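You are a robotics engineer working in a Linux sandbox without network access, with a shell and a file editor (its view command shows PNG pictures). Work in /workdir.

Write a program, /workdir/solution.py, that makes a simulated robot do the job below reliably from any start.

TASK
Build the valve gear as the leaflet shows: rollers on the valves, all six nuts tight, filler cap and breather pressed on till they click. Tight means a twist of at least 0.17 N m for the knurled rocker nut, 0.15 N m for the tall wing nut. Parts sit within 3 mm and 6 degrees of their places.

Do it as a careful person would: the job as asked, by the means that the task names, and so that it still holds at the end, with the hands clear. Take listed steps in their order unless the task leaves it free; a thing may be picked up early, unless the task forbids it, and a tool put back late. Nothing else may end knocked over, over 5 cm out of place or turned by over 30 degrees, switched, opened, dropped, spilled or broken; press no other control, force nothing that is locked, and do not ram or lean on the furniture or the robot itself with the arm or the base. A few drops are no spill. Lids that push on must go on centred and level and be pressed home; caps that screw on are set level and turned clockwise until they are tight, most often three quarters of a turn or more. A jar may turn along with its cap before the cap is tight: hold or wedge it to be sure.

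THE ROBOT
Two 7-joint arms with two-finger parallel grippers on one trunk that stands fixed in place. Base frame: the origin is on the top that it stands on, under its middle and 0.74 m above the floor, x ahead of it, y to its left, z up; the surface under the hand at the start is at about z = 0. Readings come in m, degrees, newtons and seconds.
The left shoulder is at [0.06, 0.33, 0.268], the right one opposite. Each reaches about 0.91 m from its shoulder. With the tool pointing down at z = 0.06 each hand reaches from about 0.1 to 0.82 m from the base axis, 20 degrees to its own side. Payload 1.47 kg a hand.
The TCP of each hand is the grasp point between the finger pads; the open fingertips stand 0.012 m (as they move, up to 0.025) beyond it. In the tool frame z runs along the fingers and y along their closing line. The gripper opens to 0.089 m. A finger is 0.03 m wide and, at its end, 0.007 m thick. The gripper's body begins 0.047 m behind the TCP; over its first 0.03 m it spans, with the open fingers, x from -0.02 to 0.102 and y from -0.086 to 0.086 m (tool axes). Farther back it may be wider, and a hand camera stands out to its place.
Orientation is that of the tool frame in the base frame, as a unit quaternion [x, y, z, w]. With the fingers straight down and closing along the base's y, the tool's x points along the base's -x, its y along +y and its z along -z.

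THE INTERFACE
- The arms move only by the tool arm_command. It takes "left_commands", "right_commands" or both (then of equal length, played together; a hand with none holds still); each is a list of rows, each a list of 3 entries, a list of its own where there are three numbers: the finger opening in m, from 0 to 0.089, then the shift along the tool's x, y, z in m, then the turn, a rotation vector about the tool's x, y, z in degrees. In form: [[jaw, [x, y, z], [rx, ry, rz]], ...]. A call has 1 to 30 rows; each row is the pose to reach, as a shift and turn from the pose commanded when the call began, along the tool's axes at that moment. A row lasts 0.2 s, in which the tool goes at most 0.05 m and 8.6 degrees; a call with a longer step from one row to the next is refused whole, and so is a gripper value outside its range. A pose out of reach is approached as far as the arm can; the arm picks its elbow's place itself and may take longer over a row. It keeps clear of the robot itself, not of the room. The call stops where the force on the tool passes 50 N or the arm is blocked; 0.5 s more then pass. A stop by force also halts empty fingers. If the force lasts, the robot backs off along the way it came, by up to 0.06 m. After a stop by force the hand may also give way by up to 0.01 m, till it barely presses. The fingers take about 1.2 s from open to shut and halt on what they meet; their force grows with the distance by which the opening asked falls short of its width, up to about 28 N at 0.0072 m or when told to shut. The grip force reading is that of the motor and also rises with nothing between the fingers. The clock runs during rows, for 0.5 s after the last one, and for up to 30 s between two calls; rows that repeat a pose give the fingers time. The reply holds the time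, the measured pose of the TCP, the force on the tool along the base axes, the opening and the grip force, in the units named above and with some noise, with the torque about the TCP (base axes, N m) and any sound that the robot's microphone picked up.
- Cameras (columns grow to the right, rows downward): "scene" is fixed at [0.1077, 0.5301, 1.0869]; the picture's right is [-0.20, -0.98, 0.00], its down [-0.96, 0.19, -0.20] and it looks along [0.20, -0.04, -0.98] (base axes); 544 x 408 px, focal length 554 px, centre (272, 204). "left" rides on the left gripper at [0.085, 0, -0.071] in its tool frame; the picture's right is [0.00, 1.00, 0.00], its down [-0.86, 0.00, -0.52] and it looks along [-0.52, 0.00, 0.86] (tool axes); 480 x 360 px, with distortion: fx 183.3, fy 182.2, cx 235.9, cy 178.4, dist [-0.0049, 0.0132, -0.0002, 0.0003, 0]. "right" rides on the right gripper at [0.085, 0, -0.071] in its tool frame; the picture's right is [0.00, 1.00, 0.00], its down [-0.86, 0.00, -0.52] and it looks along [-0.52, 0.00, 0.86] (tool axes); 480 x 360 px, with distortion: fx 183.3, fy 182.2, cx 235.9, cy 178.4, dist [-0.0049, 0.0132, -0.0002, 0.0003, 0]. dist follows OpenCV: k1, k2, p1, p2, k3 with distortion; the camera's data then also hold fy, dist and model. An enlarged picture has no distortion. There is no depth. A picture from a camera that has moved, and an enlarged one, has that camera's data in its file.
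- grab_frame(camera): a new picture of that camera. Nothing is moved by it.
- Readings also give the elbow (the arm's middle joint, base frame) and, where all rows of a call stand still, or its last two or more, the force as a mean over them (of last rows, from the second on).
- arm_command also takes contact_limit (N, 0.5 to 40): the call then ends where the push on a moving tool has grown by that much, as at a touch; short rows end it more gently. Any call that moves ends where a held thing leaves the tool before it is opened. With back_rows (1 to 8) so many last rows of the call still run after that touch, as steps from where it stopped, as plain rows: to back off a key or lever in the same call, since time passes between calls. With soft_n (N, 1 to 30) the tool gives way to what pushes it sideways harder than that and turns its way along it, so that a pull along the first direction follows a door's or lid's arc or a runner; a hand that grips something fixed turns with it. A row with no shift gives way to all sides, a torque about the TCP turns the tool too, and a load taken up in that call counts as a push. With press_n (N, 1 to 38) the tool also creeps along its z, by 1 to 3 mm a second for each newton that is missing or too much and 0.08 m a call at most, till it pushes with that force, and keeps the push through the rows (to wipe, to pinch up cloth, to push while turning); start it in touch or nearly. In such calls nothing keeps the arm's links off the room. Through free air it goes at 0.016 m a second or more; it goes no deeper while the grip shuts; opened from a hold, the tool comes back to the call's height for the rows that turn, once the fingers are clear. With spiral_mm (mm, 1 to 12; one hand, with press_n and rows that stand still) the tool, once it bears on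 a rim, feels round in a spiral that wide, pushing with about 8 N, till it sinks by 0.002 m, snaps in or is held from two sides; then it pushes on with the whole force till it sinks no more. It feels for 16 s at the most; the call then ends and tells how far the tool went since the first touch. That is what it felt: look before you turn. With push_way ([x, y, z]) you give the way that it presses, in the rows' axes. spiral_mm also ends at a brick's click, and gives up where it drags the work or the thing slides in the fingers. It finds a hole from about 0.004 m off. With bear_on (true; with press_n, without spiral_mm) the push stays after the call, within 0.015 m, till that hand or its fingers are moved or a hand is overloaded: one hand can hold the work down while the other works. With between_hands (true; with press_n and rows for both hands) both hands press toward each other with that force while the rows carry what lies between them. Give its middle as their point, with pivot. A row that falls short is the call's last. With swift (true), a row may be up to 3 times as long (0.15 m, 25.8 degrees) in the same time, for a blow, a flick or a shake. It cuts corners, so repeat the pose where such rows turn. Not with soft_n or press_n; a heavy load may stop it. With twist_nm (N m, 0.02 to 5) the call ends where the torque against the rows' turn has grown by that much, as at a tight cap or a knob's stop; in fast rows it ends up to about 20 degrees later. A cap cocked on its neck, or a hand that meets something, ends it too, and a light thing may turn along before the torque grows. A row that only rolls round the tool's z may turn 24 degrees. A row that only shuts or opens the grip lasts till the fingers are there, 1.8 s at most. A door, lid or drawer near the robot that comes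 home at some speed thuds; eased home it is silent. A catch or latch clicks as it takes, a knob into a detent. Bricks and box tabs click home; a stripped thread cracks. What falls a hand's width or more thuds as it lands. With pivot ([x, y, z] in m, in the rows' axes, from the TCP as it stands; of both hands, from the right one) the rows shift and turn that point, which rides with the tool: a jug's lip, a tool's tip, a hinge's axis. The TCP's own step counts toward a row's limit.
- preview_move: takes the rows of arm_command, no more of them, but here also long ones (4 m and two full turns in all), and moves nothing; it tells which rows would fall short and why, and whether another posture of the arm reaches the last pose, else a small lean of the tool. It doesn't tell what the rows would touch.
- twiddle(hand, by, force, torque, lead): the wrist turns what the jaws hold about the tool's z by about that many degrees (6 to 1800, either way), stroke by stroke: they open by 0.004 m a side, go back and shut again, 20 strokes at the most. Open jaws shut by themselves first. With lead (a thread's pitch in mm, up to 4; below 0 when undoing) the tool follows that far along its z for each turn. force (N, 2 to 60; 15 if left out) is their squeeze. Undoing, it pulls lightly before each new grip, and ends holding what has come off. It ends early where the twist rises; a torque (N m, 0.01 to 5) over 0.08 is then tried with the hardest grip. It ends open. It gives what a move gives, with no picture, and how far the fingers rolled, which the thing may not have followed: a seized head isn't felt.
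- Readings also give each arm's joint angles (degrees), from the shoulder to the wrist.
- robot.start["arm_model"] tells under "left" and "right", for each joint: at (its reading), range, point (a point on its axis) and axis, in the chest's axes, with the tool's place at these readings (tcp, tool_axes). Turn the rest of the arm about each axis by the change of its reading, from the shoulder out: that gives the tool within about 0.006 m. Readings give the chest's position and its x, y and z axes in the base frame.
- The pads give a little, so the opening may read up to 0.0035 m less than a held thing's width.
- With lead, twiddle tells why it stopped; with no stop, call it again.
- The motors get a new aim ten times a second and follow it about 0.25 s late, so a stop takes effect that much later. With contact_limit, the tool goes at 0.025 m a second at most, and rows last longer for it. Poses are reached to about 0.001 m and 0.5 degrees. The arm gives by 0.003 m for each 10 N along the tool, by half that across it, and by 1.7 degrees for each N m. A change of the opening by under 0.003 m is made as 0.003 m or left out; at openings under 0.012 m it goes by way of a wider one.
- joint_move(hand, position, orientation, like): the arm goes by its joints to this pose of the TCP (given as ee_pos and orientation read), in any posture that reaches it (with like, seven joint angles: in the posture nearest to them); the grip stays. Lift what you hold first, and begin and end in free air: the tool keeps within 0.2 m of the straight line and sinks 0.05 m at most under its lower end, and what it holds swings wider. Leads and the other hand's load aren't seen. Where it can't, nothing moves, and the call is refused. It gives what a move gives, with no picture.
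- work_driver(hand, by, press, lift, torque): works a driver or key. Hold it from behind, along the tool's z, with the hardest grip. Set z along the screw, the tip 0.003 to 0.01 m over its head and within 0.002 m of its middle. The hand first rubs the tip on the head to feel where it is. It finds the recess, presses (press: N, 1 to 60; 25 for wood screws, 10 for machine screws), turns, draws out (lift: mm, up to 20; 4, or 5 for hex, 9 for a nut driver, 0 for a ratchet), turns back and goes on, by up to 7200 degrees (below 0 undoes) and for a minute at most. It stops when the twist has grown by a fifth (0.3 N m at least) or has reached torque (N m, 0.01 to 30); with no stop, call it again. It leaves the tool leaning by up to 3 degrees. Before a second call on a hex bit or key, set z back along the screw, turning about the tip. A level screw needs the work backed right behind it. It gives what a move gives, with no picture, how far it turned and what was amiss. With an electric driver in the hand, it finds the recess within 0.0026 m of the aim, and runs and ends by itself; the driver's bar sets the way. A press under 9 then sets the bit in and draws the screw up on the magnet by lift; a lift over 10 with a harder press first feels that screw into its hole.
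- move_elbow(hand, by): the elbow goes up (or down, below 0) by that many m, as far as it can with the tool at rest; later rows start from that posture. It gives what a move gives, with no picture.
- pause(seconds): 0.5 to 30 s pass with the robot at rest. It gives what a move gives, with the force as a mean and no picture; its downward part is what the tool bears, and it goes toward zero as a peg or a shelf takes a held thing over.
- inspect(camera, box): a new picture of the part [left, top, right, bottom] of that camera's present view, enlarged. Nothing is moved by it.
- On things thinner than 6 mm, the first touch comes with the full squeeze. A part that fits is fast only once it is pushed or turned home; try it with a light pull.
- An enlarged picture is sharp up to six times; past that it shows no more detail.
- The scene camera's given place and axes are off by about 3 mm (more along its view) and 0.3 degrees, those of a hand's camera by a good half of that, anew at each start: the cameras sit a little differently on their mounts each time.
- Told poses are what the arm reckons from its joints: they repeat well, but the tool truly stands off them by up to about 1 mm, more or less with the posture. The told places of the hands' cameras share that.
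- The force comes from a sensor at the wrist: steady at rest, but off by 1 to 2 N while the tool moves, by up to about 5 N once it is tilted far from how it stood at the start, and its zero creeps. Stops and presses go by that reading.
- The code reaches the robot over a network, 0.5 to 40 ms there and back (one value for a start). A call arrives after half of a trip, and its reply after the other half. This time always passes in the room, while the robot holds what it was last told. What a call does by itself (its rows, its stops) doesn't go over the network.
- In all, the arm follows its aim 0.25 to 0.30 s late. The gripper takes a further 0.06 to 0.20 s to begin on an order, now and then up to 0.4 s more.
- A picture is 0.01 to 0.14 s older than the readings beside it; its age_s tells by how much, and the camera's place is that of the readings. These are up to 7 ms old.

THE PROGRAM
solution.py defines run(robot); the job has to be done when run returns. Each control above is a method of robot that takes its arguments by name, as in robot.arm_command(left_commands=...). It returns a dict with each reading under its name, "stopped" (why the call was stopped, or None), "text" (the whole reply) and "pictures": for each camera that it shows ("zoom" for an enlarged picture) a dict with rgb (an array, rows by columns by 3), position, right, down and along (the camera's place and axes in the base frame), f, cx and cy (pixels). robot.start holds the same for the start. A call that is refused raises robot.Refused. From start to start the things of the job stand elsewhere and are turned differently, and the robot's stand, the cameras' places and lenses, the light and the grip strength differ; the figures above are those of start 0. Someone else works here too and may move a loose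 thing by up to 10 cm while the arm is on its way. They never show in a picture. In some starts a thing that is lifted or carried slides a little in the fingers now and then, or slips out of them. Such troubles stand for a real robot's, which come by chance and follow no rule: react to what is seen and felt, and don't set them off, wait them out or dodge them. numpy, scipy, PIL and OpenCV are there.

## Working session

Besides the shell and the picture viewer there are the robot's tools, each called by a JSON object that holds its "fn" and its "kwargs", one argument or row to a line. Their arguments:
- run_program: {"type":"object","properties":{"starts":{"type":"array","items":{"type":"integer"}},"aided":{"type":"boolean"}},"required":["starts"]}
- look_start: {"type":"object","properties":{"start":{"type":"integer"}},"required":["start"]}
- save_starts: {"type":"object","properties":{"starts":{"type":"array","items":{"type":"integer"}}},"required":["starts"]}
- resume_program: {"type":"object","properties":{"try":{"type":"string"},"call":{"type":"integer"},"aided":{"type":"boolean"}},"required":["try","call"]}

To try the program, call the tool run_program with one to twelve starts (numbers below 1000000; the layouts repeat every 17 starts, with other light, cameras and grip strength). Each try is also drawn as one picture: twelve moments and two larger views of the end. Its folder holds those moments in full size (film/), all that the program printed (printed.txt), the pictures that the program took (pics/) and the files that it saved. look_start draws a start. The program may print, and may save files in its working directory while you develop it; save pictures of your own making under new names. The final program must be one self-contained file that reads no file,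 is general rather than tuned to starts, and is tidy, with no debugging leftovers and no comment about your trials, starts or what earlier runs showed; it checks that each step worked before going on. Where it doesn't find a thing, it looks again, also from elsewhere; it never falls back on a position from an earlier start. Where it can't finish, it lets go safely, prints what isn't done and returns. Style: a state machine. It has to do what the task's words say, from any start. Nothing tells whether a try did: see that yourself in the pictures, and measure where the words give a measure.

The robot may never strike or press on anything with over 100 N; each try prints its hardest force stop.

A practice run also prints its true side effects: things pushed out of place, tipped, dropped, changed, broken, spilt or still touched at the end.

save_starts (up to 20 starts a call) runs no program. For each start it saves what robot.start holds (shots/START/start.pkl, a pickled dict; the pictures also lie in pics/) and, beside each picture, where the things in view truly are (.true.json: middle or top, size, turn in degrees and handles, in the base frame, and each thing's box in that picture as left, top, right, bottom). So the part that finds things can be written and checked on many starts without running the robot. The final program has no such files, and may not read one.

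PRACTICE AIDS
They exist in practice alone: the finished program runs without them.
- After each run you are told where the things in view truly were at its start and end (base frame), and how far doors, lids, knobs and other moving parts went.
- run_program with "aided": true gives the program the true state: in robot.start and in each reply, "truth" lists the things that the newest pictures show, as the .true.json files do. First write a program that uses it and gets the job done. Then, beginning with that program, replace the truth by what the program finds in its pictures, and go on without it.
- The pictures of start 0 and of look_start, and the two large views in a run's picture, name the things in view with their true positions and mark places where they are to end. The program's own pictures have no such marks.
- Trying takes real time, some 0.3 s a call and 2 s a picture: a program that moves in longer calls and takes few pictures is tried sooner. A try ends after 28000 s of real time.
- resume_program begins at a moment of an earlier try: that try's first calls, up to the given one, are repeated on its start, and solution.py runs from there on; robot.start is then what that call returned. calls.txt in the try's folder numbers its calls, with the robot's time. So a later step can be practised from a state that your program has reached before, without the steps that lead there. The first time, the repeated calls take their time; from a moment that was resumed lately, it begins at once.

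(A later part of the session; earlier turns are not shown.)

```bash
cd /workdir; cat dev/src/47_search.py dev/src/45_bench.py
```

```text
# ---------------------------------------------------------------- finding things in pictures

def sweep(picture, patches, places):
    """The likeliest poses, over some places and all headings, of patches: points that should be bright in an image."""
    guesses = []
    for yaw in range(-180, 180, 10):
        scores = 0
        for points, image in patches:
            pixels = picture.project(places[:, None] + carry(turn(Z, yaw), points))
            scores = scores + (sample(image, pixels) * picture.inside(pixels)).mean(1) / len(patches)
        guesses.append((scores.max(), pose(places[scores.argmax()]) @ turn(Z, yaw)))
    return sorted(guesses, key=lambda guess: -guess[0])


def find_station(picture):
    """The station's pose in a wide picture, or None: first by its light and dark plates, then by their edges."""
    pattern = np.array([(x, y, 1) for x in (-0.8, 0, 0.8) for y in (-0.8, -0.3, 0.3, 0.8)])
    patches = [(carry(plate.T, pattern * plate.half), picture.tints[plate.colour])
               for plate in (HEAD.list[2], HOLDER.list[0], TRAY.list[0])]
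    beside = [(x, y, 0) for x in (-0.09, 0.09) for y in np.arange(-0.3, 0.31, 0.1)]
    guesses = sweep(picture, patches + [(beside, picture.tints["green"])], box_of_shifts((240, 560, 0), 10) + (0.36, 0.2, 0))
    shifts, found = box_of_shifts((24, 24, 0), 3), []
    for _, guess in guesses[:3]:
        for T in (guess @ turn(Z, d) for d in (-4, -2, 0, 2, 4)):
            scores = merits([picture], STATION, T, shifts, 3, None)
            found.append((scores.max(), pose(shifts[scores.argmax()]) @ T))
    fit = Fit.of([picture], STATION, max(found, key=lambda f: f[0])[1], stiffness((5, 5, 1, 0.2, 0.2, 2)), None,
                 tolerances=(3, 2, 1.5, 1.5))
    say('station', fit)  #DBG
    return fit.T if fit.edges > 0.3 and fit.tint > 0.6 else None


def find_leaflet(picture, station):
    """The pose, in the station's frame, of the middle of the leaflet's foot: where the bench's green ends."""
    def greens(T, x, ys):
        points = carry(station @ T, np.outer(ys, Y) + x * X)
        pixels = picture.project(points)
        is_seen = picture.inside(pixels) & ~picture.hand.hide(points, picture.eye)
        return (sample(picture.tints["green"], pixels[None])[0] - 0.5) * is_seen

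    ys = np.arange(-0.17, 0.17, 0.005)
    T = max((shift(x * MM) @ turn(Z, yaw) for x in range(224, 260) for yaw in np.arange(-5, 5, 0.5)),
            key=lambda T: (greens(T, -0.004, ys) - greens(T, 0.004, ys)).sum())
    ys = np.arange(-0.28, 0.28, 0.002)
    green = greens(T, 0.012, ys)
    return T @ shift(y=max(ys[110:171], key=lambda y: green @ np.sign(np.abs(ys - y) - 0.218) - abs(y)))


def centred(shape, turned, centre):
    return pose(centre - turned[:3, :3] @ shape.centre, turned[:3, :3])


def headings(kind, rest):
    """A way of lying, in steps round the vertical."""
    if kind.is_round and abs(rest[2, 2]) > 0.5:
        return [rest]
    step = min(15.0, np.degrees(5 * MM / kind.shape.reach))
    return [turn(Z, yaw) @ rest for yaw in np.arange(0, 180 if len(kind.twins) > 1 else 360, step)]


def about_centre(shape, T, vector):
    return nudge(T, np.append(np.zeros(3), np.radians(vector)), carry(T, shape.centre))


def best_shifts(pictures, shape, poses, shifts, blur, others, count):
    """The best few of the poses, each moved by the shift that suits it."""
    found = []
    for T in poses:
        scores = merits(pictures, shape, T, shifts, blur, others)
        found.append((scores.max(), pose(shifts[scores.argmax()]) @ T))
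    return [T for _, T in sorted(found, key=lambda f: -f[0])[:count]]


@dataclass
class Fit:
    """A pose of a shape, with how much it explains and the shares of its edges and colour that are there."""
    T: np.ndarray
    merit: float
    edges: float
    tint: float

    @staticmethod
    def at(pictures, shape, T, others):
        edges, length, tint, area = np.sum([(*edges_found(p, shape, T, others), scores[0], area) for p in pictures
                                            for scores, area in [tint_scores(p, shape, T, STAY, others)]], 0)
        return Fit(T, merit(edges, length, tint, area), edges / max(length, 0.04), tint / max(area, 5e-5))

    @staticmethod
    def of(pictures, shape, T, belief, others, **options):
        return Fit.at(pictures, shape, refine(pictures, shape, T, belief, others, **options), others)

    def clarity(self, kind):
        """How plainly a part of this kind shows: above 1 it is there."""
        return min(self.edges / (kind.plain_fallen if 45 < tilt_of(self.T) < 135 else kind.plain), self.tint / 0.45)

    def __repr__(self): return f'<{show(self.T)} m{self.merit:.0f} e{self.edges:.2f} t{self.tint:.2f}>'  #DBG


def best_of(fits):
    return max(fits, key=lambda fit: fit.merit)


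def rough_fit(picture, kind, pixel, reach, bench, others):
    """The best pose of a part that lies flat about where a pixel of one picture points."""
    step, shape, poses = max(2.0, reach / 7), kind.shape, []
    for rest in kind.rests:
        lying = [bench.resting(shape, turned, picture, pixel) for turned in headings(kind, rest)]
        poses += best_shifts([picture], shape, lying, box_of_shifts((reach, reach, 0), step), 0.7 * step, others, 2)
    belief = stiffness((4, 4, 1 + 0.05 * shape.reach / MM, 3, 3, 8))
    return best_of(Fit.of([picture], shape, T, belief, others, tolerances=(2, 1.5, 1, 0.8)) for T in poses)


def full_fit(pictures, kind, centre, bench, others):
    """The best pose of a part near a point, whichever way it lies or leans, from pictures of several sides."""
    shape, fits, coarse = kind.shape, [], max(1.0, kind.shape.reach / 0.04)
    belief, tolerances = stiffness((5, 5, 5, 12, 12, 12)), np.geomspace(2 * coarse, 0.7, round(4 * coarse ** 0.5))
    for rest in kind.rests:
        poses = [centred(shape, turned, centre) for turned in headings(kind, rest)]
        poses = best_shifts(pictures, shape, poses, box_of_shifts((7.5, 7.5, 7.5), 2.5), 1.7, others, 3)
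        if kind is ROCKERS:
            poses = [poses[0], about_centre(shape, poses[0], 180 * Z)]
        for T in poses:
            leaning = [about_centre(shape, T, spin(Z * way) @ X * lean) for lean in kind.leans for way in range(0, 360, 45)]
            leaning = best_shifts(pictures, shape, leaning, coarse * box_of_shifts((3, 3, 3), 1.5), coarse, others, 2)
            fits += [Fit.of(pictures, shape, start, belief, others, tolerances=tolerances) for start in [T] + leaning]
    return polished(pictures, shape, [fit.T for fit in sorted(fits, key=lambda fit: -fit.merit)[:3]], bench, others)


def standing_fit(pictures, part, others):
    """The best pose of a part that stands on end; where it does not show plainly, it may be turned or higher."""
    kind, belief = part.kind, stiffness((1, 1, 0.7, 0.2, 0.2, 10))
    T = pose(part.T[:3, 3]) @ turn(Z, yaw_of(part.T))
    fits = [Fit.of(pictures, kind.shape, T, belief, others)]
    if fits[0].clarity(kind) < 1.4:
        poses = [T @ turned for turned in ALL_ROUND[:1 if kind.is_round else 12]]
        poses = best_shifts(pictures, kind.shape, poses, box_of_shifts((4.5, 4.5, 12), 1.5), 1.2, others, 2)
        fits += [Fit.of(pictures, kind.shape, T, belief, others) for T in poses]
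    return best_of(fits)


def polished(pictures, shape, poses, bench, others):
    """The best close fit from some poses; lying squarely on the floor is preferred where it explains as much."""
    free = best_of(Fit.of(pictures, shape, T, stiffness((5, 5, 5, 12, 12, 12)), others,
                          tolerances=(1, 0.7, 0.5, 0.5, 0.4)) for T in poses)
    flat = Fit.of(pictures, shape, bench.levelled(shape, free.T), stiffness((2, 2, 0.5, 0.3, 0.3, 3)), others,
                  tolerances=(1, 0.6, 0.4, 0.4))
    return flat if flat.merit > 0.94 * free.merit else free


def silhouette(picture, solids, grown=0.0):
    """The polygons that some solids cover in a picture."""
    for points in solids.hulls(grown):
        points = points[(points - picture.eye) @ picture.T[:3, 2] > 0.01]
        yield cv2.convexHull(np.clip(picture.project(points), -9000, 9000).astype(np.int32)) if len(points) else None


def unexplained(picture, bench):
    """The pixels that show neither the bench top nor anything known on it."""
    odd = 1 - picture.tints["green"]
    for shape in (RACK, TRAY, HOLDER):
        for solid, polygon in zip(shape.list, silhouette(picture, shape.solids.at(bench.station))):
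            if polygon is not None:
                inside = cv2.fillConvexPoly(np.zeros(odd.shape, np.uint8), polygon, 1) > 0
                own = picture.tints["steel" if solid.colour == "cream" else solid.colour]
                odd[inside] = np.minimum(1 - picture.tints["green"], 1 - own)[inside]
    fixed = bench.robot.solids + (LEAFLET.solids.at(bench.leaflet) + HEAD.solids).at(bench.station)
    hand = picture.hand[picture.hand.opaque]
    known = sum((part.shape.solids.at(part.T) for part in bench.parts if part.is_sure), fixed + hand)
    odd = (odd > 0.5).astype(np.uint8)
    for polygon in silhouette(picture, known, 2.5 * MM):
        if polygon is not None:
            cv2.fillConvexPoly(odd, polygon, 0)
    return odd


def blobs(picture, mask, thinnest):
    """The middle pixel and the diagonal (mm) of each blob in a mask that is no thinner than so many millimetres."""
    size = 2 * int(thinnest * MM * picture.f[0] / picture.eye[2] / 2) + 1
    mask = cv2.morphologyEx(mask, cv2.MORPH_OPEN, cv2.getStructuringElement(cv2.MORPH_ELLIPSE, (size, size)))
    for contour in cv2.findContours(mask, cv2.RETR_EXTERNAL, cv2.CHAIN_APPROX_SIMPLE)[0]:
        middle, sides, _ = cv2.minAreaRect(contour)
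        if picture.inside(contour[:, 0], 1).all():
            yield np.array(middle), span(sides) / picture.scale(picture.on_level(middle, 0.01)) / MM


def rings_on_plates(picture, bench):
    """Pixels at which a nut's outline shows on or beside the dark plates, where its colour does not stand out."""
    shifts, others = box_of_shifts((24, 24, 0), 1.5), bench.solids(*bench.unsure())
    for x, y in itertools.product(np.arange(-0.06, 0.22, 0.045), np.arange(-0.3, 0.32, 0.045)):
        centre = carry(bench.station, (x, y, 0))
        T = pose(centre + min(bench.floor(centre), 0.022) * Z)
        if picture.inside(picture.project(T[:3, 3]), -20):
            scores, length = edge_scores(picture, NUT, T, shifts, 1.0 * MM, None)
            top = carry(T, (0, 0, 0.015)) + shifts[scores.argmax()]
            if length > 0.04 and scores.max() > 0.4 * length and not others.hide(top[None], picture.eye)[0]:
                yield picture.project(top - 0.0075 * Z)


def sightings(picture, bench, kinds):
    """Yields what a picture shows besides known things: a pixel, a length (mm) and the kinds that it may be."""
    odd, small = unexplained(picture, bench), [kind for kind in kinds if kind.is_small]
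    places = carry(bench.station, box_of_shifts((360, 360, 0), 10))
    places = places[bench.covers(places) & picture.inside(picture.project(places))]
    for kind in (kind for kind in kinds if not kind.is_small):
        points, normals, colours, _ = kind.shape.skin
        points = points[(normals[:, 2] > 0.9) & (colours == kind.tint)]
        image = cv2.blur(odd * picture.tints[kind.tint], (5, 5))
        if len(places) and image.sum() > 100:
            score, T = sweep(picture, [(points[::len(points) // 50] + 0.005 * Z, image)], places)[0]
            if score > 0.4:
                yield picture.project(carry(T, kind.shape.centre)), 2 * kind.shape.reach / MM + 16, [kind]
    for pixel, length in blobs(picture, odd * bench.within(picture.on_level(picture.pixels, 0.0)), 5):
        if 16 < length < 140:
            yield pixel, length, [kind for kind in small if length > kind.shape.reach / MM]
    if NUTS in kinds:
        for pixel in rings_on_plates(picture, bench):
            yield pixel, 2 * NUT.reach / MM, [NUTS]


def guesses_on_head(picture, kind, bench):
    """The likeliest few poses of a part that may have dropped on the head, or on what is fitted there."""
    shape, relief, shifts, fits = kind.shape, Relief(bench.solids()), box_of_shifts((18, 18, 0), 3), []
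    for place in carry(bench.station, box_of_shifts((36, 108, 0), 36)):
        poses, level = [], relief.usual_height(place + shifts / 2)
        for rest in kind.rests:
            lying = [centred(shape, turned, (*place[:2], level + shape.height(rest))) for turned in headings(kind, rest)]
            poses += best_shifts([picture], shape, lying, shifts, 2, None, 1)
        belief = stiffness((4, 4, 6, 8, 8, 8))
        fits.append(best_of(Fit.of([picture], shape, T, belief, None, tolerances=(2, 1.4, 1, 0.7)) for T in poses))
    fits = [fit for fit in fits if fit.clarity(kind) > 0.8 and not bench.is_known(Part(kind, fit.T))]
    fits.sort(key=lambda fit: -fit.merit)
    say('  on head', picture.name, kind.name, *fits[:5])  #DBG
    return [Part(kind, tidied(kind, fit.T), clarity) for fit, clarity in zip(fits, (0.9, 0.85, 0.8))]


def grounded(picture, shape, fit, bench, others):
    """The fit moved along the line of sight till the shape rests on the floor: one picture tells little of distance."""
    T = bench.resting(shape, fit.T, picture, picture.project(carry(fit.T, shape.centre)))
    if -2 * MM < fit.T[2, 3] - T[2, 3] < 6 * MM:
        return fit
    return Fit.of([picture], shape, T, stiffness((4, 4, 1.5, 5, 5, 8)), others, tolerances=(1.2, 0.8, 0.6))


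def recognised(pictures, kinds, point, length, bench, others):
    """The part, of one of these kinds, that explains best a thing of some length (mm) at a point."""
    pixel, fits = pictures[0].project(point), {}
    for kind in kinds:
        reach = 6 + min(20.0, abs(length / 2 - kind.shape.reach / MM))
        fits[kind] = rough_fit(pictures[0], kind, pixel, reach, bench, others)
    ranked = sorted(kinds, key=lambda kind: -fits[kind].merit)
    if len(pictures) > 1 or ranked[0].is_small and fits[ranked[0]].clarity(ranked[0]) < 1.3:
        fits = {kind: full_fit(pictures, kind, carry(fits[kind].T, kind.shape.centre), bench, others)
                for kind in ranked[:1 + 2 * len(pictures)] if fits[kind].tint > 0.25 or kind is ranked[0]}
    if len(pictures) == 1:
        fits = {kind: grounded(pictures[0], kind.shape, fit, bench, others) for kind, fit in fits.items()}
    kind = max(fits, key=lambda kind: fits[kind].merit)
    say('   recognised', [p.name for p in pictures], round(length), kind.name, fits[kind], *(f'{k.name[-5:]}:{f.merit:.0f}' for k, f in fits.items()))  #DBG
    return Part(kind, tidied(kind, fits[kind].T), fits[kind].clarity(kind))


# ---------------------------------------------------------------- what is known to be on the bench

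@dataclass(eq=False)
class Part:
    kind: Kind
    T: np.ndarray
    clarity: float = 1.5  # how plainly it last showed
    measured: bool = False
    is_fast: bool = False  # screwed tight or clicked on
    fitted: bool = False
    setbacks: int = 0
    moves: int = 0  # how often it was laid down on the way to its seat

    @property
    def shape(self):
        return self.kind.shape

    @property
    def centre(self):
        return carry(self.T, self.shape.centre)

    @property
    def is_sure(self):
        return self.clarity > 1

    @property
    def stands(self):
        """Whether it is a long part that stands on end, as in its hole or on its peg."""
        return bool(self.kind.homes) and tilt_of(self.T) < 25


class Bench:
    """The station's pose, the parts found so far and the robot's own fixed pieces."""

    def __init__(self, feet):
        self.feet, self.station, self.parts = feet, None, []
        self.leaflet = None  # its pose in the station's frame
        self.mirages = []  # places at which a close look showed nothing
        self.failed_tools = []  # tool poses at which taking a part or laying it down has failed
        base = [drum(0, 0, 126, (0, 12), "steel"), drum(0, 0, 96, (12, 300), "steel"),
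                block((-108, -40), (-30, 30), (0, 45), "steel")]
        mast = [drum(0, 0, 90, (0, 55), "steel"), block((-60, 78), (-27, 27), (55, 105), "black"),
                drum(0, 0, 45, (105, 600), "black")]
        self.robot = Shape(mast + [moved(pose(foot), solid) for foot in feet for solid in base], step=6)

    def bodies(self, *but):
        """The shapes and poses of all things but some parts or fixed shapes."""
        fixed = [(self.robot, pose())]
        if self.station is not None:
            fixed += [(shape, self.station) for shape in (HEAD, HOLDER, TRAY, RACK, NEIGHBOURS) if shape not in but]
            fixed += [(LEAFLET, self.station @ self.leaflet)]
        return fixed + [(part.shape, part.T) for part in self.parts if part not in but]

    def solids(self, *but):
        return sum((shape.solids.at(T) for shape, T in self.bodies(*but)), Solids.of([]))

    def loose(self, kind=None):
        return [part for part in self.parts if not part.fitted and kind in (None, part.kind)]

    def neighbours(self, part, within):
        """The loose parts that come so near to a part, the nearest first."""
        solids = part.shape.solids.at(part.T)
        gaps = {other: solids.distance(carry(other.T, other.shape.cloud[::5])).min() for other in self.loose()}
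        return sorted((other for other in gaps if other is not part and gaps[other] < within), key=gaps.get)

    def unsure(self):
        return [part for part in self.parts if not part.is_sure]

    def surplus(self, kind):
        return sum(part.kind is kind and part.is_sure for part in self.parts) - len(kind.seats)

    def missing(self):
        return [kind for kind in LEAFLET_ORDER if self.surplus(kind) < 0]

    def is_known(self, guess):
        return any(span(guess.centre, part.centre) < 0.01 for part in self.parts if part.is_sure)

    def note(self, part):
        """Takes a part into the list, in place of less plain guesses at the same thing; tells whether it did."""
        rivals = [other for other in self.loose() if span(other.centre[:2], part.centre[:2]) < (
            0.012 if other.is_sure and part.is_sure else 0.025)]
        if (part.clarity < 0.6 or any(other.is_sure or other.clarity > part.clarity for other in rivals)
                or part.clarity < 1.4 and any(span(place[:2], part.centre[:2]) < 0.02 for place in self.mirages)):
            return False
        self.parts = [other for other in self.parts if other not in rivals] + [part]
        return True

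    def forget(self, part):
        self.parts.remove(part)
        self.mirages.append(part.centre)

    def within(self, points, margin=0.0):
        """Which points lie over this station's share of the bench, grown by a margin."""
        xy = carry(inverse(self.station), points)[..., :2]
        return ((xy + margin > BENCH_TOP[0]) & (xy - margin < BENCH_TOP[1])).all(-1)

    def covers(self, points):
        """Which points lie where a part can be: over the bench, but not behind the leaflet or in the robot."""
        behind, along, _ = carry(inverse(self.station @ self.leaflet), points).T
        return (self.within(points, 0.015) & ((behind < -0.002) | (np.abs(along) > 0.222))
                & (self.robot.solids.distance(points) > 0.004))

    def floor(self, point):
        """The height of the bench, or of the plate on it, under a point."""
        plates = Solids.of([HEAD.list[0], HEAD.list[2], HOLDER.list[0], *TRAY.list[:5], *RACK.list[:3]]).at(self.station)
        under = (np.abs(plates.local(point[None]))[:, 0, :2] < plates.half[:, :2]).all(1)
        return max((plates.frames[:, 2, 3] + plates.half[:, 2])[under], default=0.0)

    def levelled(self, shape, T):
        """The pose nearest to T in which the shape lies squarely on the floor under it."""
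        up = max(np.vstack([T[:3, :3].T, -T[:3, :3].T]), key=lambda axis: axis[2])
        T = centred(shape, swung(up, Z) @ pose(axes=T[:3, :3]), carry(T, shape.centre))
        return shift(z=self.floor(carry(T, shape.centre)) - carry(T, shape.cloud)[:, 2].min()) @ T

    def resting(self, shape, turned, picture, pixel):
        """The pose of a shape, turned so, whose centre a pixel shows if it lies on the floor."""
        height = shape.height(turned)
        floor = self.floor(picture.on_level(pixel, height + 0.01))
        return centred(shape, turned, picture.on_level(pixel, height + floor * (floor < 0.03)))

    def can_lie(self, part):
        """Whether a part in this pose would be on a stand or on the bench, and neither hang in the air nor be sunk."""
        stands = self.station @ np.array(part.kind.homes + part.kind.seats)
        if part.stands and (np.abs(part.T - stands)[:, :3, 3] < (0.005, 0.005, 0.03)).all(1).any():
            return True
        cloud, fixed = carry(part.T, part.shape.cloud), (STATION.solids + RACK.solids).at(self.station)
        depth = -min(fixed.distance(cloud).min(), cloud[:, 2].min())
        if part.kind.homes and fixed.distance(part.centre[None])[0] < MM:
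            return False
        fall = -Relief(self.solids(part)).rise(part.T[None], columns(part.shape.cloud), 2)[0]
        return depth < 6 * MM and fall < 5 * MM and self.covers(part.centre[None])[0]

    def obstacles(self, *but):
        return Obstacles([carry(T, shape.cloud) for shape, T in self.bodies(*but)])


class Obstacles:
    """Points on the surfaces of things, to measure gaps against."""

    def __init__(self, clouds):
        self.clouds = [(cloud, cloud.min(0), cloud.max(0)) for cloud in clouds]

    def gap(self, solids, most=0.02):
        """The gap between the solids and the nearest thing, the bench top included, up to most."""
        extent = (np.abs(solids.frames[:, :3, :3]) * solids.half[:, None]).sum(2)
        low, high = solids.frames[:, :3, 3] - extent, solids.frames[:, :3, 3] + extent
        gap = min(most, low[:, 2].min())
        for cloud, cloud_low, cloud_high in self.clouds:
            close = ((low - most < cloud_high) & (high + most > cloud_low)).all(1)
            if close.any():
                inside = ((cloud > low[close].min(0) - most) & (cloud < high[close].max(0) + most)).all(1)
                if inside.any():
                    gap = min(gap, solids[close].distances(cloud[inside]).min())
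        return gap


class Relief:
    """The bench as seen from above: the height of the highest thing on each square millimetre."""
    CORNER = np.array([-0.4, -0.7, 0])

    def __init__(self, solids):
        self.heights, self.grown = np.zeros((1800, 1300), np.float32), {}
        for hull in sorted(solids.hulls(), key=lambda hull: hull[:, 2].max()):
            pixels = np.round((hull - self.CORNER)[:, :2] / MM).astype(np.int32)
            cv2.fillConvexPoly(self.heights, cv2.convexHull(pixels), float(hull[:, 2].max()))

    def usual_height(self, points):
        return float(np.median(sample(self.heights, (points - self.CORNER)[None, :, :2] / MM)))

    def rise(self, tools, points, leeway):
        """How far each tool pose has to rise for its points to be above all things, grown by leeway (mm)."""
        if leeway not in self.grown:
            disc = cv2.getStructuringElement(cv2.MORPH_ELLIPSE, (2 * abs(leeway) + 1,) * 2)
            self.grown[leeway] = (cv2.dilate if leeway > 0 else cv2.erode)(self.heights, disc)
        rows, rises = (pose(-self.CORNER) @ tools).astype(np.float32), [np.zeros(0)]
        for i in range(0, len(rows), 200):
            x, y, z = (rows[i:i + 200, k] @ points for k in range(3))
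            rises.append((cv2.remap(self.grown[leeway], x / MM, y / MM, cv2.INTER_NEAREST) - z).max(1))
        return np.concatenate(rises)
```

```bash
cd /workdir; cat dev/src/20_shapes.py; cat dev/src/40_vision.py
```

```text
# ---------------------------------------------------------------- solids and shapes

@dataclass
class Solid:
    """A rounded rectangle drawn out along its own z; a cylinder when the rounding is full."""
    T: np.ndarray
    half: np.ndarray
    radius: float
    colour: str


def block(xs, ys, zs, colour, radius=0.0):
    ends = np.array([xs, ys, zs], float) * MM
    return Solid(pose(ends.mean(1)), np.abs(ends[:, 1] - ends[:, 0]) / 2, radius * MM, colour)


def slab(x, y, length, width, zs, colour, radius=0.0):
    return block((x - length / 2, x + length / 2), (y - width / 2, y + width / 2), zs, colour, radius)


def drum(x, y, diameter, zs, colour):
    return slab(x, y, diameter, diameter, zs, colour, diameter / 2)


def moved(T, solid):
    return Solid(T @ solid.T, solid.half, solid.radius, solid.colour)


class Solids:
    """Many solids as arrays, for distances and lines of sight."""

    def __init__(self, frames, half, radius, opaque):
        self.frames, self.half, self.radius, self.opaque = frames, half, radius, opaque

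    @staticmethod
    def of(solids):
        return Solids(np.array([s.T for s in solids]).reshape(-1, 4, 4),
                      np.array([s.half for s in solids]).reshape(-1, 3),
                      np.array([s.radius for s in solids]), np.array([s.colour != "clear" for s in solids], bool))

    def __add__(self, other):
        return Solids(*(np.concatenate([getattr(self, k), getattr(other, k)])
                        for k in ("frames", "half", "radius", "opaque")))

    def __getitem__(self, which):
        return Solids(self.frames[which], self.half[which], self.radius[which], self.opaque[which])

    def __len__(self):
        return len(self.radius)

    def at(self, T):
        return Solids(T @ self.frames, self.half, self.radius, self.opaque)

    def local(self, points):
        return (points[None] - self.frames[:, None, :3, 3]) @ self.frames[:, :3, :3]

    def distances(self, points):
        """Signed distance from each solid (rows) to each point (columns)."""
        q = np.abs(self.local(points)) - self.half[:, None]
        r = self.radius[:, None]
        u, v, w = q[..., 0] + r, q[..., 1] + r, q[..., 2]
        flat = np.hypot(np.maximum(u, 0), np.maximum(v, 0)) + np.minimum(np.maximum(u, v), 0) - r
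        return np.hypot(np.maximum(flat, 0), np.maximum(w, 0)) + np.minimum(np.maximum(flat, w), 0)

    def distance(self, points):
        if not len(self):
            return np.full(len(points), np.inf)
        return self.distances(points).min(0)

    def hulls(self, grown=0.0):
        """For each solid, 24 points whose convex hull it fills."""
        ring = np.array([spin(Z * a) @ X for a in range(15, 360, 30)]) / np.cos(np.radians(15))
        half, radius = self.half[:, None], self.radius[:, None, None]
        rim, end = np.sign(ring) * (half - radius) + (radius + grown) * ring, (half + grown) * Z
        return carry_all(self.frames, np.concatenate([rim + end, rim - end], 1))

    def hide(self, points, eye, own=None):
        """Which points are hidden from the eye; own[i] is a solid that does not count for point i."""
        if not len(self) or not len(points):
            return np.zeros(len(points), bool)
        middle = self.frames[:, :3, 3] - eye
        rays = unit(points - eye)
        along = middle @ rays.T
        close = (middle ** 2).sum(1)[:, None] - along ** 2 < (self.half ** 2).sum(1)[:, None]
        s, p = np.nonzero(close & self.opaque[:, None])
        if own is not None:
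            s, p = s[own[p] != s], p[own[p] != s]
        axes = self.frames[s, :3, :3]
        start = np.einsum("ni,nij->nj", points[p] - self.frames[s, :3, 3], axes)
        way = np.einsum("ni,nij->nj", eye - points[p], axes) + 1e-12
        is_round = self.radius[s] > 0.99 * self.half[s, :2].max(1)
        half = self.half[s] - 0.2 * MM - np.outer(np.where(is_round, 0, 0.2 * self.radius[s]), (1, 1, 0))
        a, b = (-half - start) / way, (half - start) / way
        enter, leave = np.maximum(np.minimum(a, b).max(1), 0), np.minimum(np.maximum(a, b).min(1), 1)
        t = np.clip(-(start * way)[:, :2].sum(1) / (way[:, :2] ** 2).sum(1), enter, leave)
        off_axis = np.linalg.norm((start + t[:, None] * way)[:, :2], axis=1)
        hit = (enter < leave) & (~is_round | (off_axis < half[:, 0]))
        return np.bincount(p[hit], minlength=len(points)) > 0


def outline(solid, step):
    """Points round a solid's cross-section, about a step apart, and the outward normals there."""
    a, b = solid.half[:2] - solid.radius
    points, normals = [], []
    for k, (sx, sy) in enumerate(((1, 1), (-1, 1), (-1, -1), (1, -1))):
        n = int(np.ceil(np.pi / 2 * solid.radius / step))
        for t in (k + (np.arange(n) + 0.5) / max(n, 1)) * np.pi / 2:
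            normals.append(np.array([np.cos(t), np.sin(t), 0]))
            points.append(np.array([sx * a, sy * b, 0]) + solid.radius * normals[-1])
        normal = np.round(spin(Z * 90 * (k + 1)) @ X)
        length = 2 * (b if k % 2 else a)
        n = int(round(length / step))
        for t in (np.arange(n) + 0.5) / max(n, 1):
            normals.append(normal)
            points.append(np.array([sx * a, sy * b, 0]) + solid.radius * normal + t * length * np.cross(Z, normal))
    return np.array(points), np.array(normals)


def spread(half, step):
    n = max(1, int(round(2 * half / step)))
    return ((np.arange(n) + 0.5) / n * 2 - 1) * half


class Shape:
    """Solids and the rims of their holes, sampled into edge points and skin points.

    holes: (x, y, z, diameter, +1 or -1 for the way that the face looks), in millimetres.
    """

    def __init__(self, solids, holes=(), step=1.5):
        self.list, self.solids, self.step = solids, Solids.of(solids), step * MM
        self.holes = np.array(holes, float).reshape(-1, 5) * (MM, MM, MM, MM, 1)

    @cached_property
    def edges(self):
        """Rows of: point, tangent, the normals of the two faces that meet there, is-smooth, solid's index."""
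        rows = []

        def add(T, point, tangent, one, other, smooth, index):
            parts = np.broadcast_arrays(point, tangent, one, other)
            rows.append(np.column_stack([carry(T, parts[0])] + [v @ T[:3, :3].T for v in parts[1:]]
                                        + [np.tile((smooth, index), (len(parts[0]), 1))]))

        for i, s in enumerate(self.list):
            if s.colour == "clear":
                continue
            points, normals = outline(s, self.step)
            for side in (-1, 1):
                add(s.T, points + side * s.half[2] * Z, np.cross(Z, normals), normals, side * Z, 0, i)
            heights = np.outer(spread(s.half[2], self.step), Z)
            facet = 10 if s.radius else 90
            for t in np.arange(facet / 2, 360, facet):
                normal, one, other = (spin(Z * (t + d)) @ X for d in (0, -facet / 2, facet / 2))
                foot = np.sign(normal) * (s.half - s.radius) + s.radius * normal
                add(s.T, foot * (1, 1, 0) + heights, Z, one, other, s.radius > 0, i)
        for x, y, z, diameter, side in self.holes:
            points, normals = outline(drum(0, 0, diameter / MM, (0, 0), ""), 0.4 * self.step)
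            add(shift(x, y, z), points, np.cross(Z, normals), side * Z, side * Z, 0, -1)
        rows = np.vstack(rows)
        point, one, other = rows[:, :3], rows[:, 6:9], rows[:, 9:12]
        buried = self.solids.distance(point) < -0.1 * MM
        flush = np.zeros(len(rows), bool)
        for a, b in ((one, other), (other, one)):
            flush |= ((self.solids.distance(point + 0.2 * MM * (a - b)) < 0) & (rows[:, 13] >= 0)
                      & (self.solids.distance(point + 0.2 * MM * (a + b)) > 0) & (rows[:, 12] == 0)
                      & (self.solids.distance(point + 0.2 * MM * (b - a)) > 0))
        return rows[~buried & ~flush]

    @cached_property
    def skin(self):
        """Points on the outer surface, their normals, colours and solids' indices."""
        points, normals, owners = [], [], []
        step = 1.4 * self.step
        for i, s in enumerate(self.list):
            rim, out = outline(s, step)
            grid = np.array([(x, y, 0) for x in spread(s.half[0], step) for y in spread(s.half[1], step)])
            grid = grid[self.solids[[i]].distance(carry(s.T, grid)) < 0]
            faces = [(rim + z * Z, out) for z in spread(s.half[2], step)]
            faces += [(grid + side * s.half[2] * Z, np.tile(side * Z, (len(grid), 1))) for side in (-1, 1)]
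            for p, n in faces:
                points.append(carry(s.T, p))
                normals.append(n @ s.T[:3, :3].T)
                owners.append(np.full(len(p), i))
        points, normals, owners = np.vstack(points), np.vstack(normals), np.concatenate(owners)
        keep = self.solids.distance(points + 0.2 * MM * normals) > 0
        for x, y, z, diameter, _ in self.holes:
            keep &= (np.hypot(points[:, 0] - x, points[:, 1] - y) > diameter / 2) | (abs(points[:, 2] - z) > 0.1 * MM)
        colours = np.array([s.colour for s in self.list])[owners]
        return points[keep], normals[keep], colours[keep], owners[keep]

    @cached_property
    def cloud(self):
        """Points all over the surface, corners included, for collision checks."""
        return np.vstack([self.skin[0], self.edges[self.edges[:, 12] == 0, :3]])

    @cached_property
    def centre(self):
        return (self.cloud.min(0) + self.cloud.max(0)) / 2

    @cached_property
    def reach(self):
        return float(np.linalg.norm(self.cloud - self.centre, axis=1).max())

    def height(self, turned):
        """How high its centre is above its lowest point when it is turned so."""
        return -((self.cloud - self.centre) @ turned[2, :3]).min()

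    def edges_seen(self, T, eye, others=None):
        """Points and tangents of the edges that an eye sees when the shape is at T."""
        e, own_eye = self.edges, carry(inverse(T), eye)
        sight = own_eye - e[:, :3]
        one, other = (e[:, 6:9] * sight).sum(1) > 0, (e[:, 9:12] * sight).sum(1) > 0
        e = e[np.where(e[:, 12] > 0, one != other, one | other)]
        e = e[~self.solids.hide(e[:, :3], own_eye, e[:, 13])]
        points, tangents = carry(T, e[:, :3]), e[:, 3:6] @ T[:3, :3].T
        seen = ~others.hide(points, eye) if others is not None else slice(None)
        return points[seen], tangents[seen]

    def skin_seen(self, T, eye, others=None):
        """Points, colours and weights (the share of their area that faces the eye) of the skin in view."""
        points, normals, colours, owners = self.skin
        own_eye = carry(inverse(T), eye)
        facing = (normals * unit(own_eye - points)).sum(1)
        seen = np.nonzero((facing > 0.15) & (colours != "clear"))[0]
        seen = seen[~self.solids.hide(points[seen], own_eye, owners[seen])]
        if others is not None:
            seen = seen[~others.hide(carry(T, points[seen]), eye)]
        return carry(T, points[seen]), colours[seen], facing[seen]


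# ---------------------------------------------------------------- pictures

class Picture:
    """A picture of the hand camera, with the tool's pose and opening; `mount` corrects the told camera frame."""

    def __init__(self, data, tool, width, mount):
        self.rgb = np.asarray(data["rgb"], np.uint8)
        u, _, vt = np.linalg.svd(np.array([data["right"], data["down"], data["along"]], float).T)
        self.told = pose(carry(tool, CAMERA[:3, 3]), u @ vt)
        self.T, self.hand = self.told @ mount, gripper(round(width / MM)).at(tool)
        self.f = np.array([data["f"], data.get("fy", data["f"])], float)
        self.middle = np.array([data["cx"], data["cy"]], float) - 0.5
        self.dist = data.get("dist")
        self.size, self.spreads = np.array(self.rgb.shape[1::-1]), {}

    @property
    def eye(self):
        return self.T[:3, 3]

    def project(self, points):
        v = (np.asarray(points) - self.eye) @ self.T[:3, :3]
        xy = v[..., :2] / np.maximum(v[..., 2:], 1e-3)
        if self.dist is not None:
            r2 = np.minimum((xy ** 2).sum(-1, keepdims=True), 4.0)
            xy = xy * (1 + r2 * (self.dist[0] + r2 * self.dist[1]))
        return xy * self.f + self.middle

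    def on_level(self, pixels, height):
        """The points at that height which some pixels show."""
        rays = np.insert((pixels - self.middle) / self.f, 2, 1, axis=-1) @ self.T[:3, :3].T
        return self.eye + rays * (height - self.eye[2]) / np.minimum(rays[..., 2:], -0.05)

    @property
    def pixels(self):
        return np.dstack(np.meshgrid(*map(np.arange, self.size)))

    def inside(self, pixels, border=3):
        return ((pixels >= border) & (pixels <= self.size - 1 - border)).all(-1)

    def scale(self, point):
        """Pixels to the metre at that point."""
        return self.f[0] / max((point - self.eye) @ self.T[:3, 2], 0.02)

    def blockers(self, others):
        return self.hand if others is None else others + self.hand

    @cached_property
    def tones(self):
        """The picture on a logarithmic scale, on which edges count alike in light and in shade."""
        return np.log(cv2.GaussianBlur(self.rgb.astype(np.float32), (0, 0), 0.9) + 18)

    @cached_property
    def tints(self):
        """How well each pixel suits each colour, from 0 to 1; colours are judged against the bench's green."""
        r, g, b = cv2.split(np.log(cv2.GaussianBlur(self.rgb.astype(np.float32), (0, 0), 1.0) + 8))
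        hues = np.dstack([r - g, g - b, (r + g + b) / 3])
        bare = (r - g < 0.06) & (g - b > 0.15) & (g - b < 0.5) & (2 * g - r - b > 0.24) & (g > 3.8)
        hues = hues - (np.median(hues[bare], 0) if bare.sum() > 3000 else BENCH_GREEN)
        local = cv2.blur(cv2.blur(np.dstack([hues * bare[..., None], bare]), (61, 61)), (61, 61))
        warm, yellow, light = cv2.split(hues - local[..., :3] / (local[..., 3:] + 0.03))
        green = (ramp(yellow - warm, -0.22, -0.12) * ramp(yellow, 0.22, 0.12) * ramp(light, -1.4, -1.0)
                 * ramp(light, 0.4, 0.25))
        grey = (1 - green) * ramp(yellow, 0.25, 0.1) * ramp(warm, 0.5, 0.35)
        golden = ramp(yellow, 0.12, 0.25) * ramp(yellow - 1.3 * warm, -0.05, 0.1)
        dark, bright = grey * ramp(light, 0.3, 0.1), ramp(light, 0.15, 0.3)
        return {"green": green, "steel": grey, "dark": dark, "black": dark, "cream": grey * ramp(light, -0.1, 0.2),
                "gold": np.maximum(golden, 0.35 + 0.5 * bright - 0.35 * dark), "yellow": golden,
                "blue": grey * ramp(yellow, 0.1, -0.35), "red": ramp(warm - yellow, 0.3, 0.6),
                "cork": ramp(warm, 0.17, 0.27) * ramp(yellow - 0.45 * warm, -0.12, 0.0) * (1 - golden)}

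    @cached_property
    def ridges(self):
        """Thin lines along the edges, as two channels that hold twice the edge's direction."""
        gx, gy = (cv2.Sobel(self.tones, cv2.CV_32F, dx, 1 - dx, scale=0.125) for dx in (1, 0))
        xx, yy, xy = (gx * gx).sum(2), (gy * gy).sum(2), (gx * gy).sum(2)
        power, way = xx + yy, 0.5 * np.arctan2(2 * xy, xx - yy)
        here, across = self.pixels, np.dstack([np.cos(way), np.sin(way)])
        crest = (power >= sample(power, here + across)) & (power > sample(power, here - across))
        weight = crest * np.abs(across).max(2) / (power + EDGE_CONTRAST ** 2)
        return np.dstack([(xx - yy) * weight, 2 * xy * weight]).astype(np.float32)

    def spread_ridges(self, sigma):
        sigma = max(0.8, round(sigma * 2) / 2)
        if sigma not in self.spreads:
            blurred = cv2.GaussianBlur(self.ridges, (0, 0), sigma) * np.float32(2.6 * sigma)
            self.spreads[sigma] = blurred / np.maximum(1, np.linalg.norm(blurred, axis=2, keepdims=True))
        return self.spreads[sigma]

    def outline(self, shape, T, others=None):
        """The shape's visible edge points, their pixels and the edges' normals in the picture."""
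        points, tangents = shape.edges_seen(T, self.eye, self.blockers(others))
        pixels = self.project(points)
        along = self.project(points + 0.1 * MM * tangents) - pixels
        keep = self.inside(pixels) & (np.linalg.norm(along, axis=1) > 0.02 * MM * self.scale(T[:3, 3]))
        return points[keep], pixels[keep], unit(along[keep]) @ np.array([[0, 1], [-1, 0]])

    def edges_across(self, pixels, normals, tolerance):
        """For each pixel, the offset along its normal of the likeliest edge, and a weight from 0 to 1."""
        n = int(np.clip(np.ceil(2.5 * tolerance) + 2, 4, 30))
        offsets = np.arange(-n, n + 1) * max(1.0, 2.5 * tolerance / (n - 2))
        line = pixels[:, None] + offsets[:, None] * normals[:, None]
        aside = 1.5 * normals[:, None, ::-1] * (1, -1)
        left, middle, right = (sample(self.tones, line + k * aside) for k in (-1, 0, 1))
        profile = (left + middle + right) / 3
        across = np.linalg.norm(profile[:, 2:] - profile[:, :-2], axis=2) / (offsets[2] - offsets[0])
        along = np.linalg.norm(right - left, axis=2)[:, 2:-2] / 3
        before, peak, after = across[:, :-2], across[:, 1:-1], across[:, 2:]
        where = offsets[2:-2] + (offsets[1] - offsets[0]) * np.clip(
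            0.5 * (before - after) / np.minimum(before - 2 * peak + after, -1e-9), -0.5, 0.5)
        strength = (peak >= before) & (peak > after)
        strength = strength * peak ** 2 / (peak ** 2 + EDGE_CONTRAST ** 2 + 3 * along ** 2)
        merit = strength * (peak + 1e-9) ** 0.25 * np.exp(-0.5 * (where / tolerance) ** 2)
        best = np.arange(len(pixels)), merit.argmax(1)
        return where[best], strength[best] * np.exp(-0.5 * (where[best] / tolerance) ** 2)


EDGE_CONTRAST = 0.04
BENCH_GREEN = np.float32([-0.03, 0.31, 4.7])


def ramp(value, zero, one):
    return np.clip((value - zero) / (one - zero), 0, 1)


def sample(image, pixels):
    at = np.asarray(pixels, np.float32)
    return cv2.remap(image, at[..., 0], at[..., 1], cv2.INTER_LINEAR, borderMode=cv2.BORDER_REPLICATE)


# ---------------------------------------------------------------- fitting a shape to pictures

def edge_equations(picture, shape, T, others, tolerance):
    """Normal equations for a small move of the shape about its centre."""
    centre = carry(T, shape.centre)
    points, pixels, normals = picture.outline(shape, T, others)
    if len(points) < 6:
        return np.zeros((6, 6)), np.zeros(6)
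    scale = picture.scale(centre)
    offsets, weights = picture.edges_across(pixels, normals, max(tolerance * scale, 0.9))
    slope = np.stack([((picture.project(points + 1e-5 * a) - pixels) * normals).sum(1) for a in (X, Y, Z)], 1) / 1e-5
    J = np.hstack([slope, np.cross(points - centre, slope)])
    noise = max(0.5, 0.2 * MM * scale) ** 2 * max(1.0, len(points) / 40)
    return (J.T * weights) @ J / noise, (J.T * weights) @ offsets / noise


def stiffness(slack, axes=np.eye(3)):
    """The weight of a belief that a pose is right to within slack (3 lengths in mm, 3 angles) along some axes."""
    B = np.kron(np.eye(2), axes[:3, :3])
    return B @ np.diag(1 / np.append(np.array(slack[:3]) * MM, np.radians(slack[3:])) ** 2) @ B.T


def difference(T, start, shape):
    return np.append(carry(T, shape.centre) - carry(start, shape.centre), np.radians(spin_of(T @ inverse(start))))


def refine(pictures, shape, T, belief, others=None, prior=None, tolerances=(1.5, 1.0, 0.7, 0.5, 0.35, 0.35)):
    """Moves the shape from T till its edges lie on those in the pictures, looking ever less far (mm) for them."""
    prior = T if prior is None else prior
    for tolerance in tolerances:
        A, b = (sum(v) for v in zip(*(edge_equations(p, shape, T, others, tolerance * MM) for p in pictures)))
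        T = nudge(T, np.linalg.solve(A + belief, b - belief @ difference(T, prior, shape)), carry(T, shape.centre))
    return T


def box_of_shifts(reach, step, axes=np.eye(3)):
    """A grid of shifts out to reach (three lengths, mm) along some axes."""
    ranges = [np.arange(-int(r / step), int(r / step) + 1) * step * MM for r in reach]
    return np.stack(np.meshgrid(*ranges), -1).reshape(-1, 3) @ axes[:3, :3].T


STAY = np.zeros((1, 3))


def edge_lengths(pixels, normals, every, width):
    """The length of edge (pixels) that every so many points stand for; edges that coincide are counted once."""
    at = (pixels / width).astype(np.float32)
    ways = np.column_stack([normals[:, 0] ** 2 - normals[:, 1] ** 2, 2 * normals[:, 0] * normals[:, 1]]).astype(np.float32)
    apart = (at[::every] ** 2).sum(1)[:, None] + (at ** 2).sum(1) - 2 * at[::every] @ at.T
    crowd = (np.maximum(0, 1 - apart) * np.maximum(0, ways[::every] @ ways.T)).sum(1)
    return every * width * 4 / 3 / crowd, ways[::every]


def edge_scores(picture, shape, T, shifts, blur, others):
    """For each shift of the shape, the length of its edges that lie on the picture's; and the length in view."""
    centre = carry(T, shape.centre)
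    _, pixels, normals = picture.outline(shape, T, others)
    if not len(pixels):
        return np.zeros(len(shifts)), 0
    every, scale = max(1, len(pixels) // 140), picture.scale(centre)
    lengths, ways = edge_lengths(pixels, normals, every, max(1.4 * shape.step, 1.6 * blur) * scale)
    moves = picture.project(centre + shifts) - picture.project(centre)
    found = sample(picture.spread_ridges(blur * scale), moves[:, None] + pixels[::every])
    return found.reshape(len(shifts), -1) @ (ways * lengths[:, None]).ravel() / scale, lengths.sum() / scale


def edges_found(picture, shape, T, others):
    """The length of the shape's edges that lie closely on the picture's, and the length in view."""
    _, pixels, normals = picture.outline(shape, T, others)
    if not len(pixels):
        return 0.0, 0.0
    scale = picture.scale(carry(T, shape.centre))
    lengths = edge_lengths(pixels, normals, 1, 1.4 * shape.step * scale)[0] / scale
    return picture.edges_across(pixels, normals, max(0.9, 0.5 * MM * scale))[1] @ lengths, lengths.sum()


def tint_scores(picture, shape, T, shifts, others):
    """For each shift of the shape, the area of its skin that has the right colour; and the area in view."""
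    centre = carry(T, shape.centre)
    points, colours, weights = shape.skin_seen(T, picture.eye, picture.blockers(others))
    pixels = picture.project(points)
    weights = weights * picture.inside(pixels) * (1.4 * shape.step) ** 2
    every = max(1, len(points) // (100 if len(shifts) > 1 else 2000))
    moves, scores = picture.project(centre + shifts) - picture.project(centre), np.zeros(len(shifts))
    for colour in set(colours[::every]):
        which = np.nonzero(colours[::every] == colour)[0] * every
        scores += sample(picture.tints[colour], moves[:, None] + pixels[which]) @ weights[which]
    return scores * weights.sum() / max(weights[::every].sum(), 1e-12), weights.sum()


def merit(edges, length, tint, area):
    """How much a shape explains of a picture, in millimetres of edge."""
    return (edges - 0.25 * length) / MM + 0.25 * (tint - 0.5 * area) / MM ** 2


def merits(pictures, shape, T, shifts, blur, others):
    return sum(merit(*edge_scores(p, shape, T, shifts, blur * MM, others), *tint_scores(p, shape, T, shifts, others))
               for p in pictures)


def slide(pictures, shape, T, shifts, blur, others=None):
    """T moved by whichever of the shifts suits the edges best."""
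    scores = sum(edge_scores(p, shape, T, shifts, blur * MM, others)[0] for p in pictures)
    return pose(shifts[np.argmax(scores)]) @ T


def calibrate(pictures, station):
    """Fits the head's pose and the error in the camera's mounting to pictures of the head from several sides."""
    prior = shift(*station[:2, 3]) @ turn(Z, yaw_of(station))
    A, b = np.zeros((12, 12)), np.zeros(12)
    A[:6, :6], A[6:, 6:] = stiffness((50, 50, 0.5, 0.15, 0.15, 5)), stiffness((1.7, 1.7, 1.7, 0.2, 0.2, 0.2))
    for picture in pictures:
        T = slide([picture], HEAD, station, box_of_shifts((7, 7, 0), 1), 1.2)
        T = refine([picture], HEAD, T, stiffness((5, 5, 3, 0.3, 0.3, 1)))
        measured = edge_equations(picture, HEAD, T, None, 0.4 * MM)[0]
        weight = np.linalg.inv(np.linalg.inv(measured + np.eye(6)) + np.linalg.inv(stiffness((0.6,) * 3 + (0.1,) * 3)))
        R, arm = picture.told[:3, :3], carry(T, HEAD.centre) - picture.eye
        J = np.hstack([np.eye(6), -np.block([[R, np.cross(R.T, arm).T], [np.zeros((3, 3)), R]])])
        A, b = A + J.T @ weight @ J, b + J.T @ weight @ difference(T, prior, HEAD)
        say('  head view', picture.name, show(T))  #DBG
    answer = np.linalg.solve(A, b)
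    return nudge(prior, answer[:6], carry(prior, HEAD.centre)), nudge(pose(), answer[6:], np.zeros(3))
```

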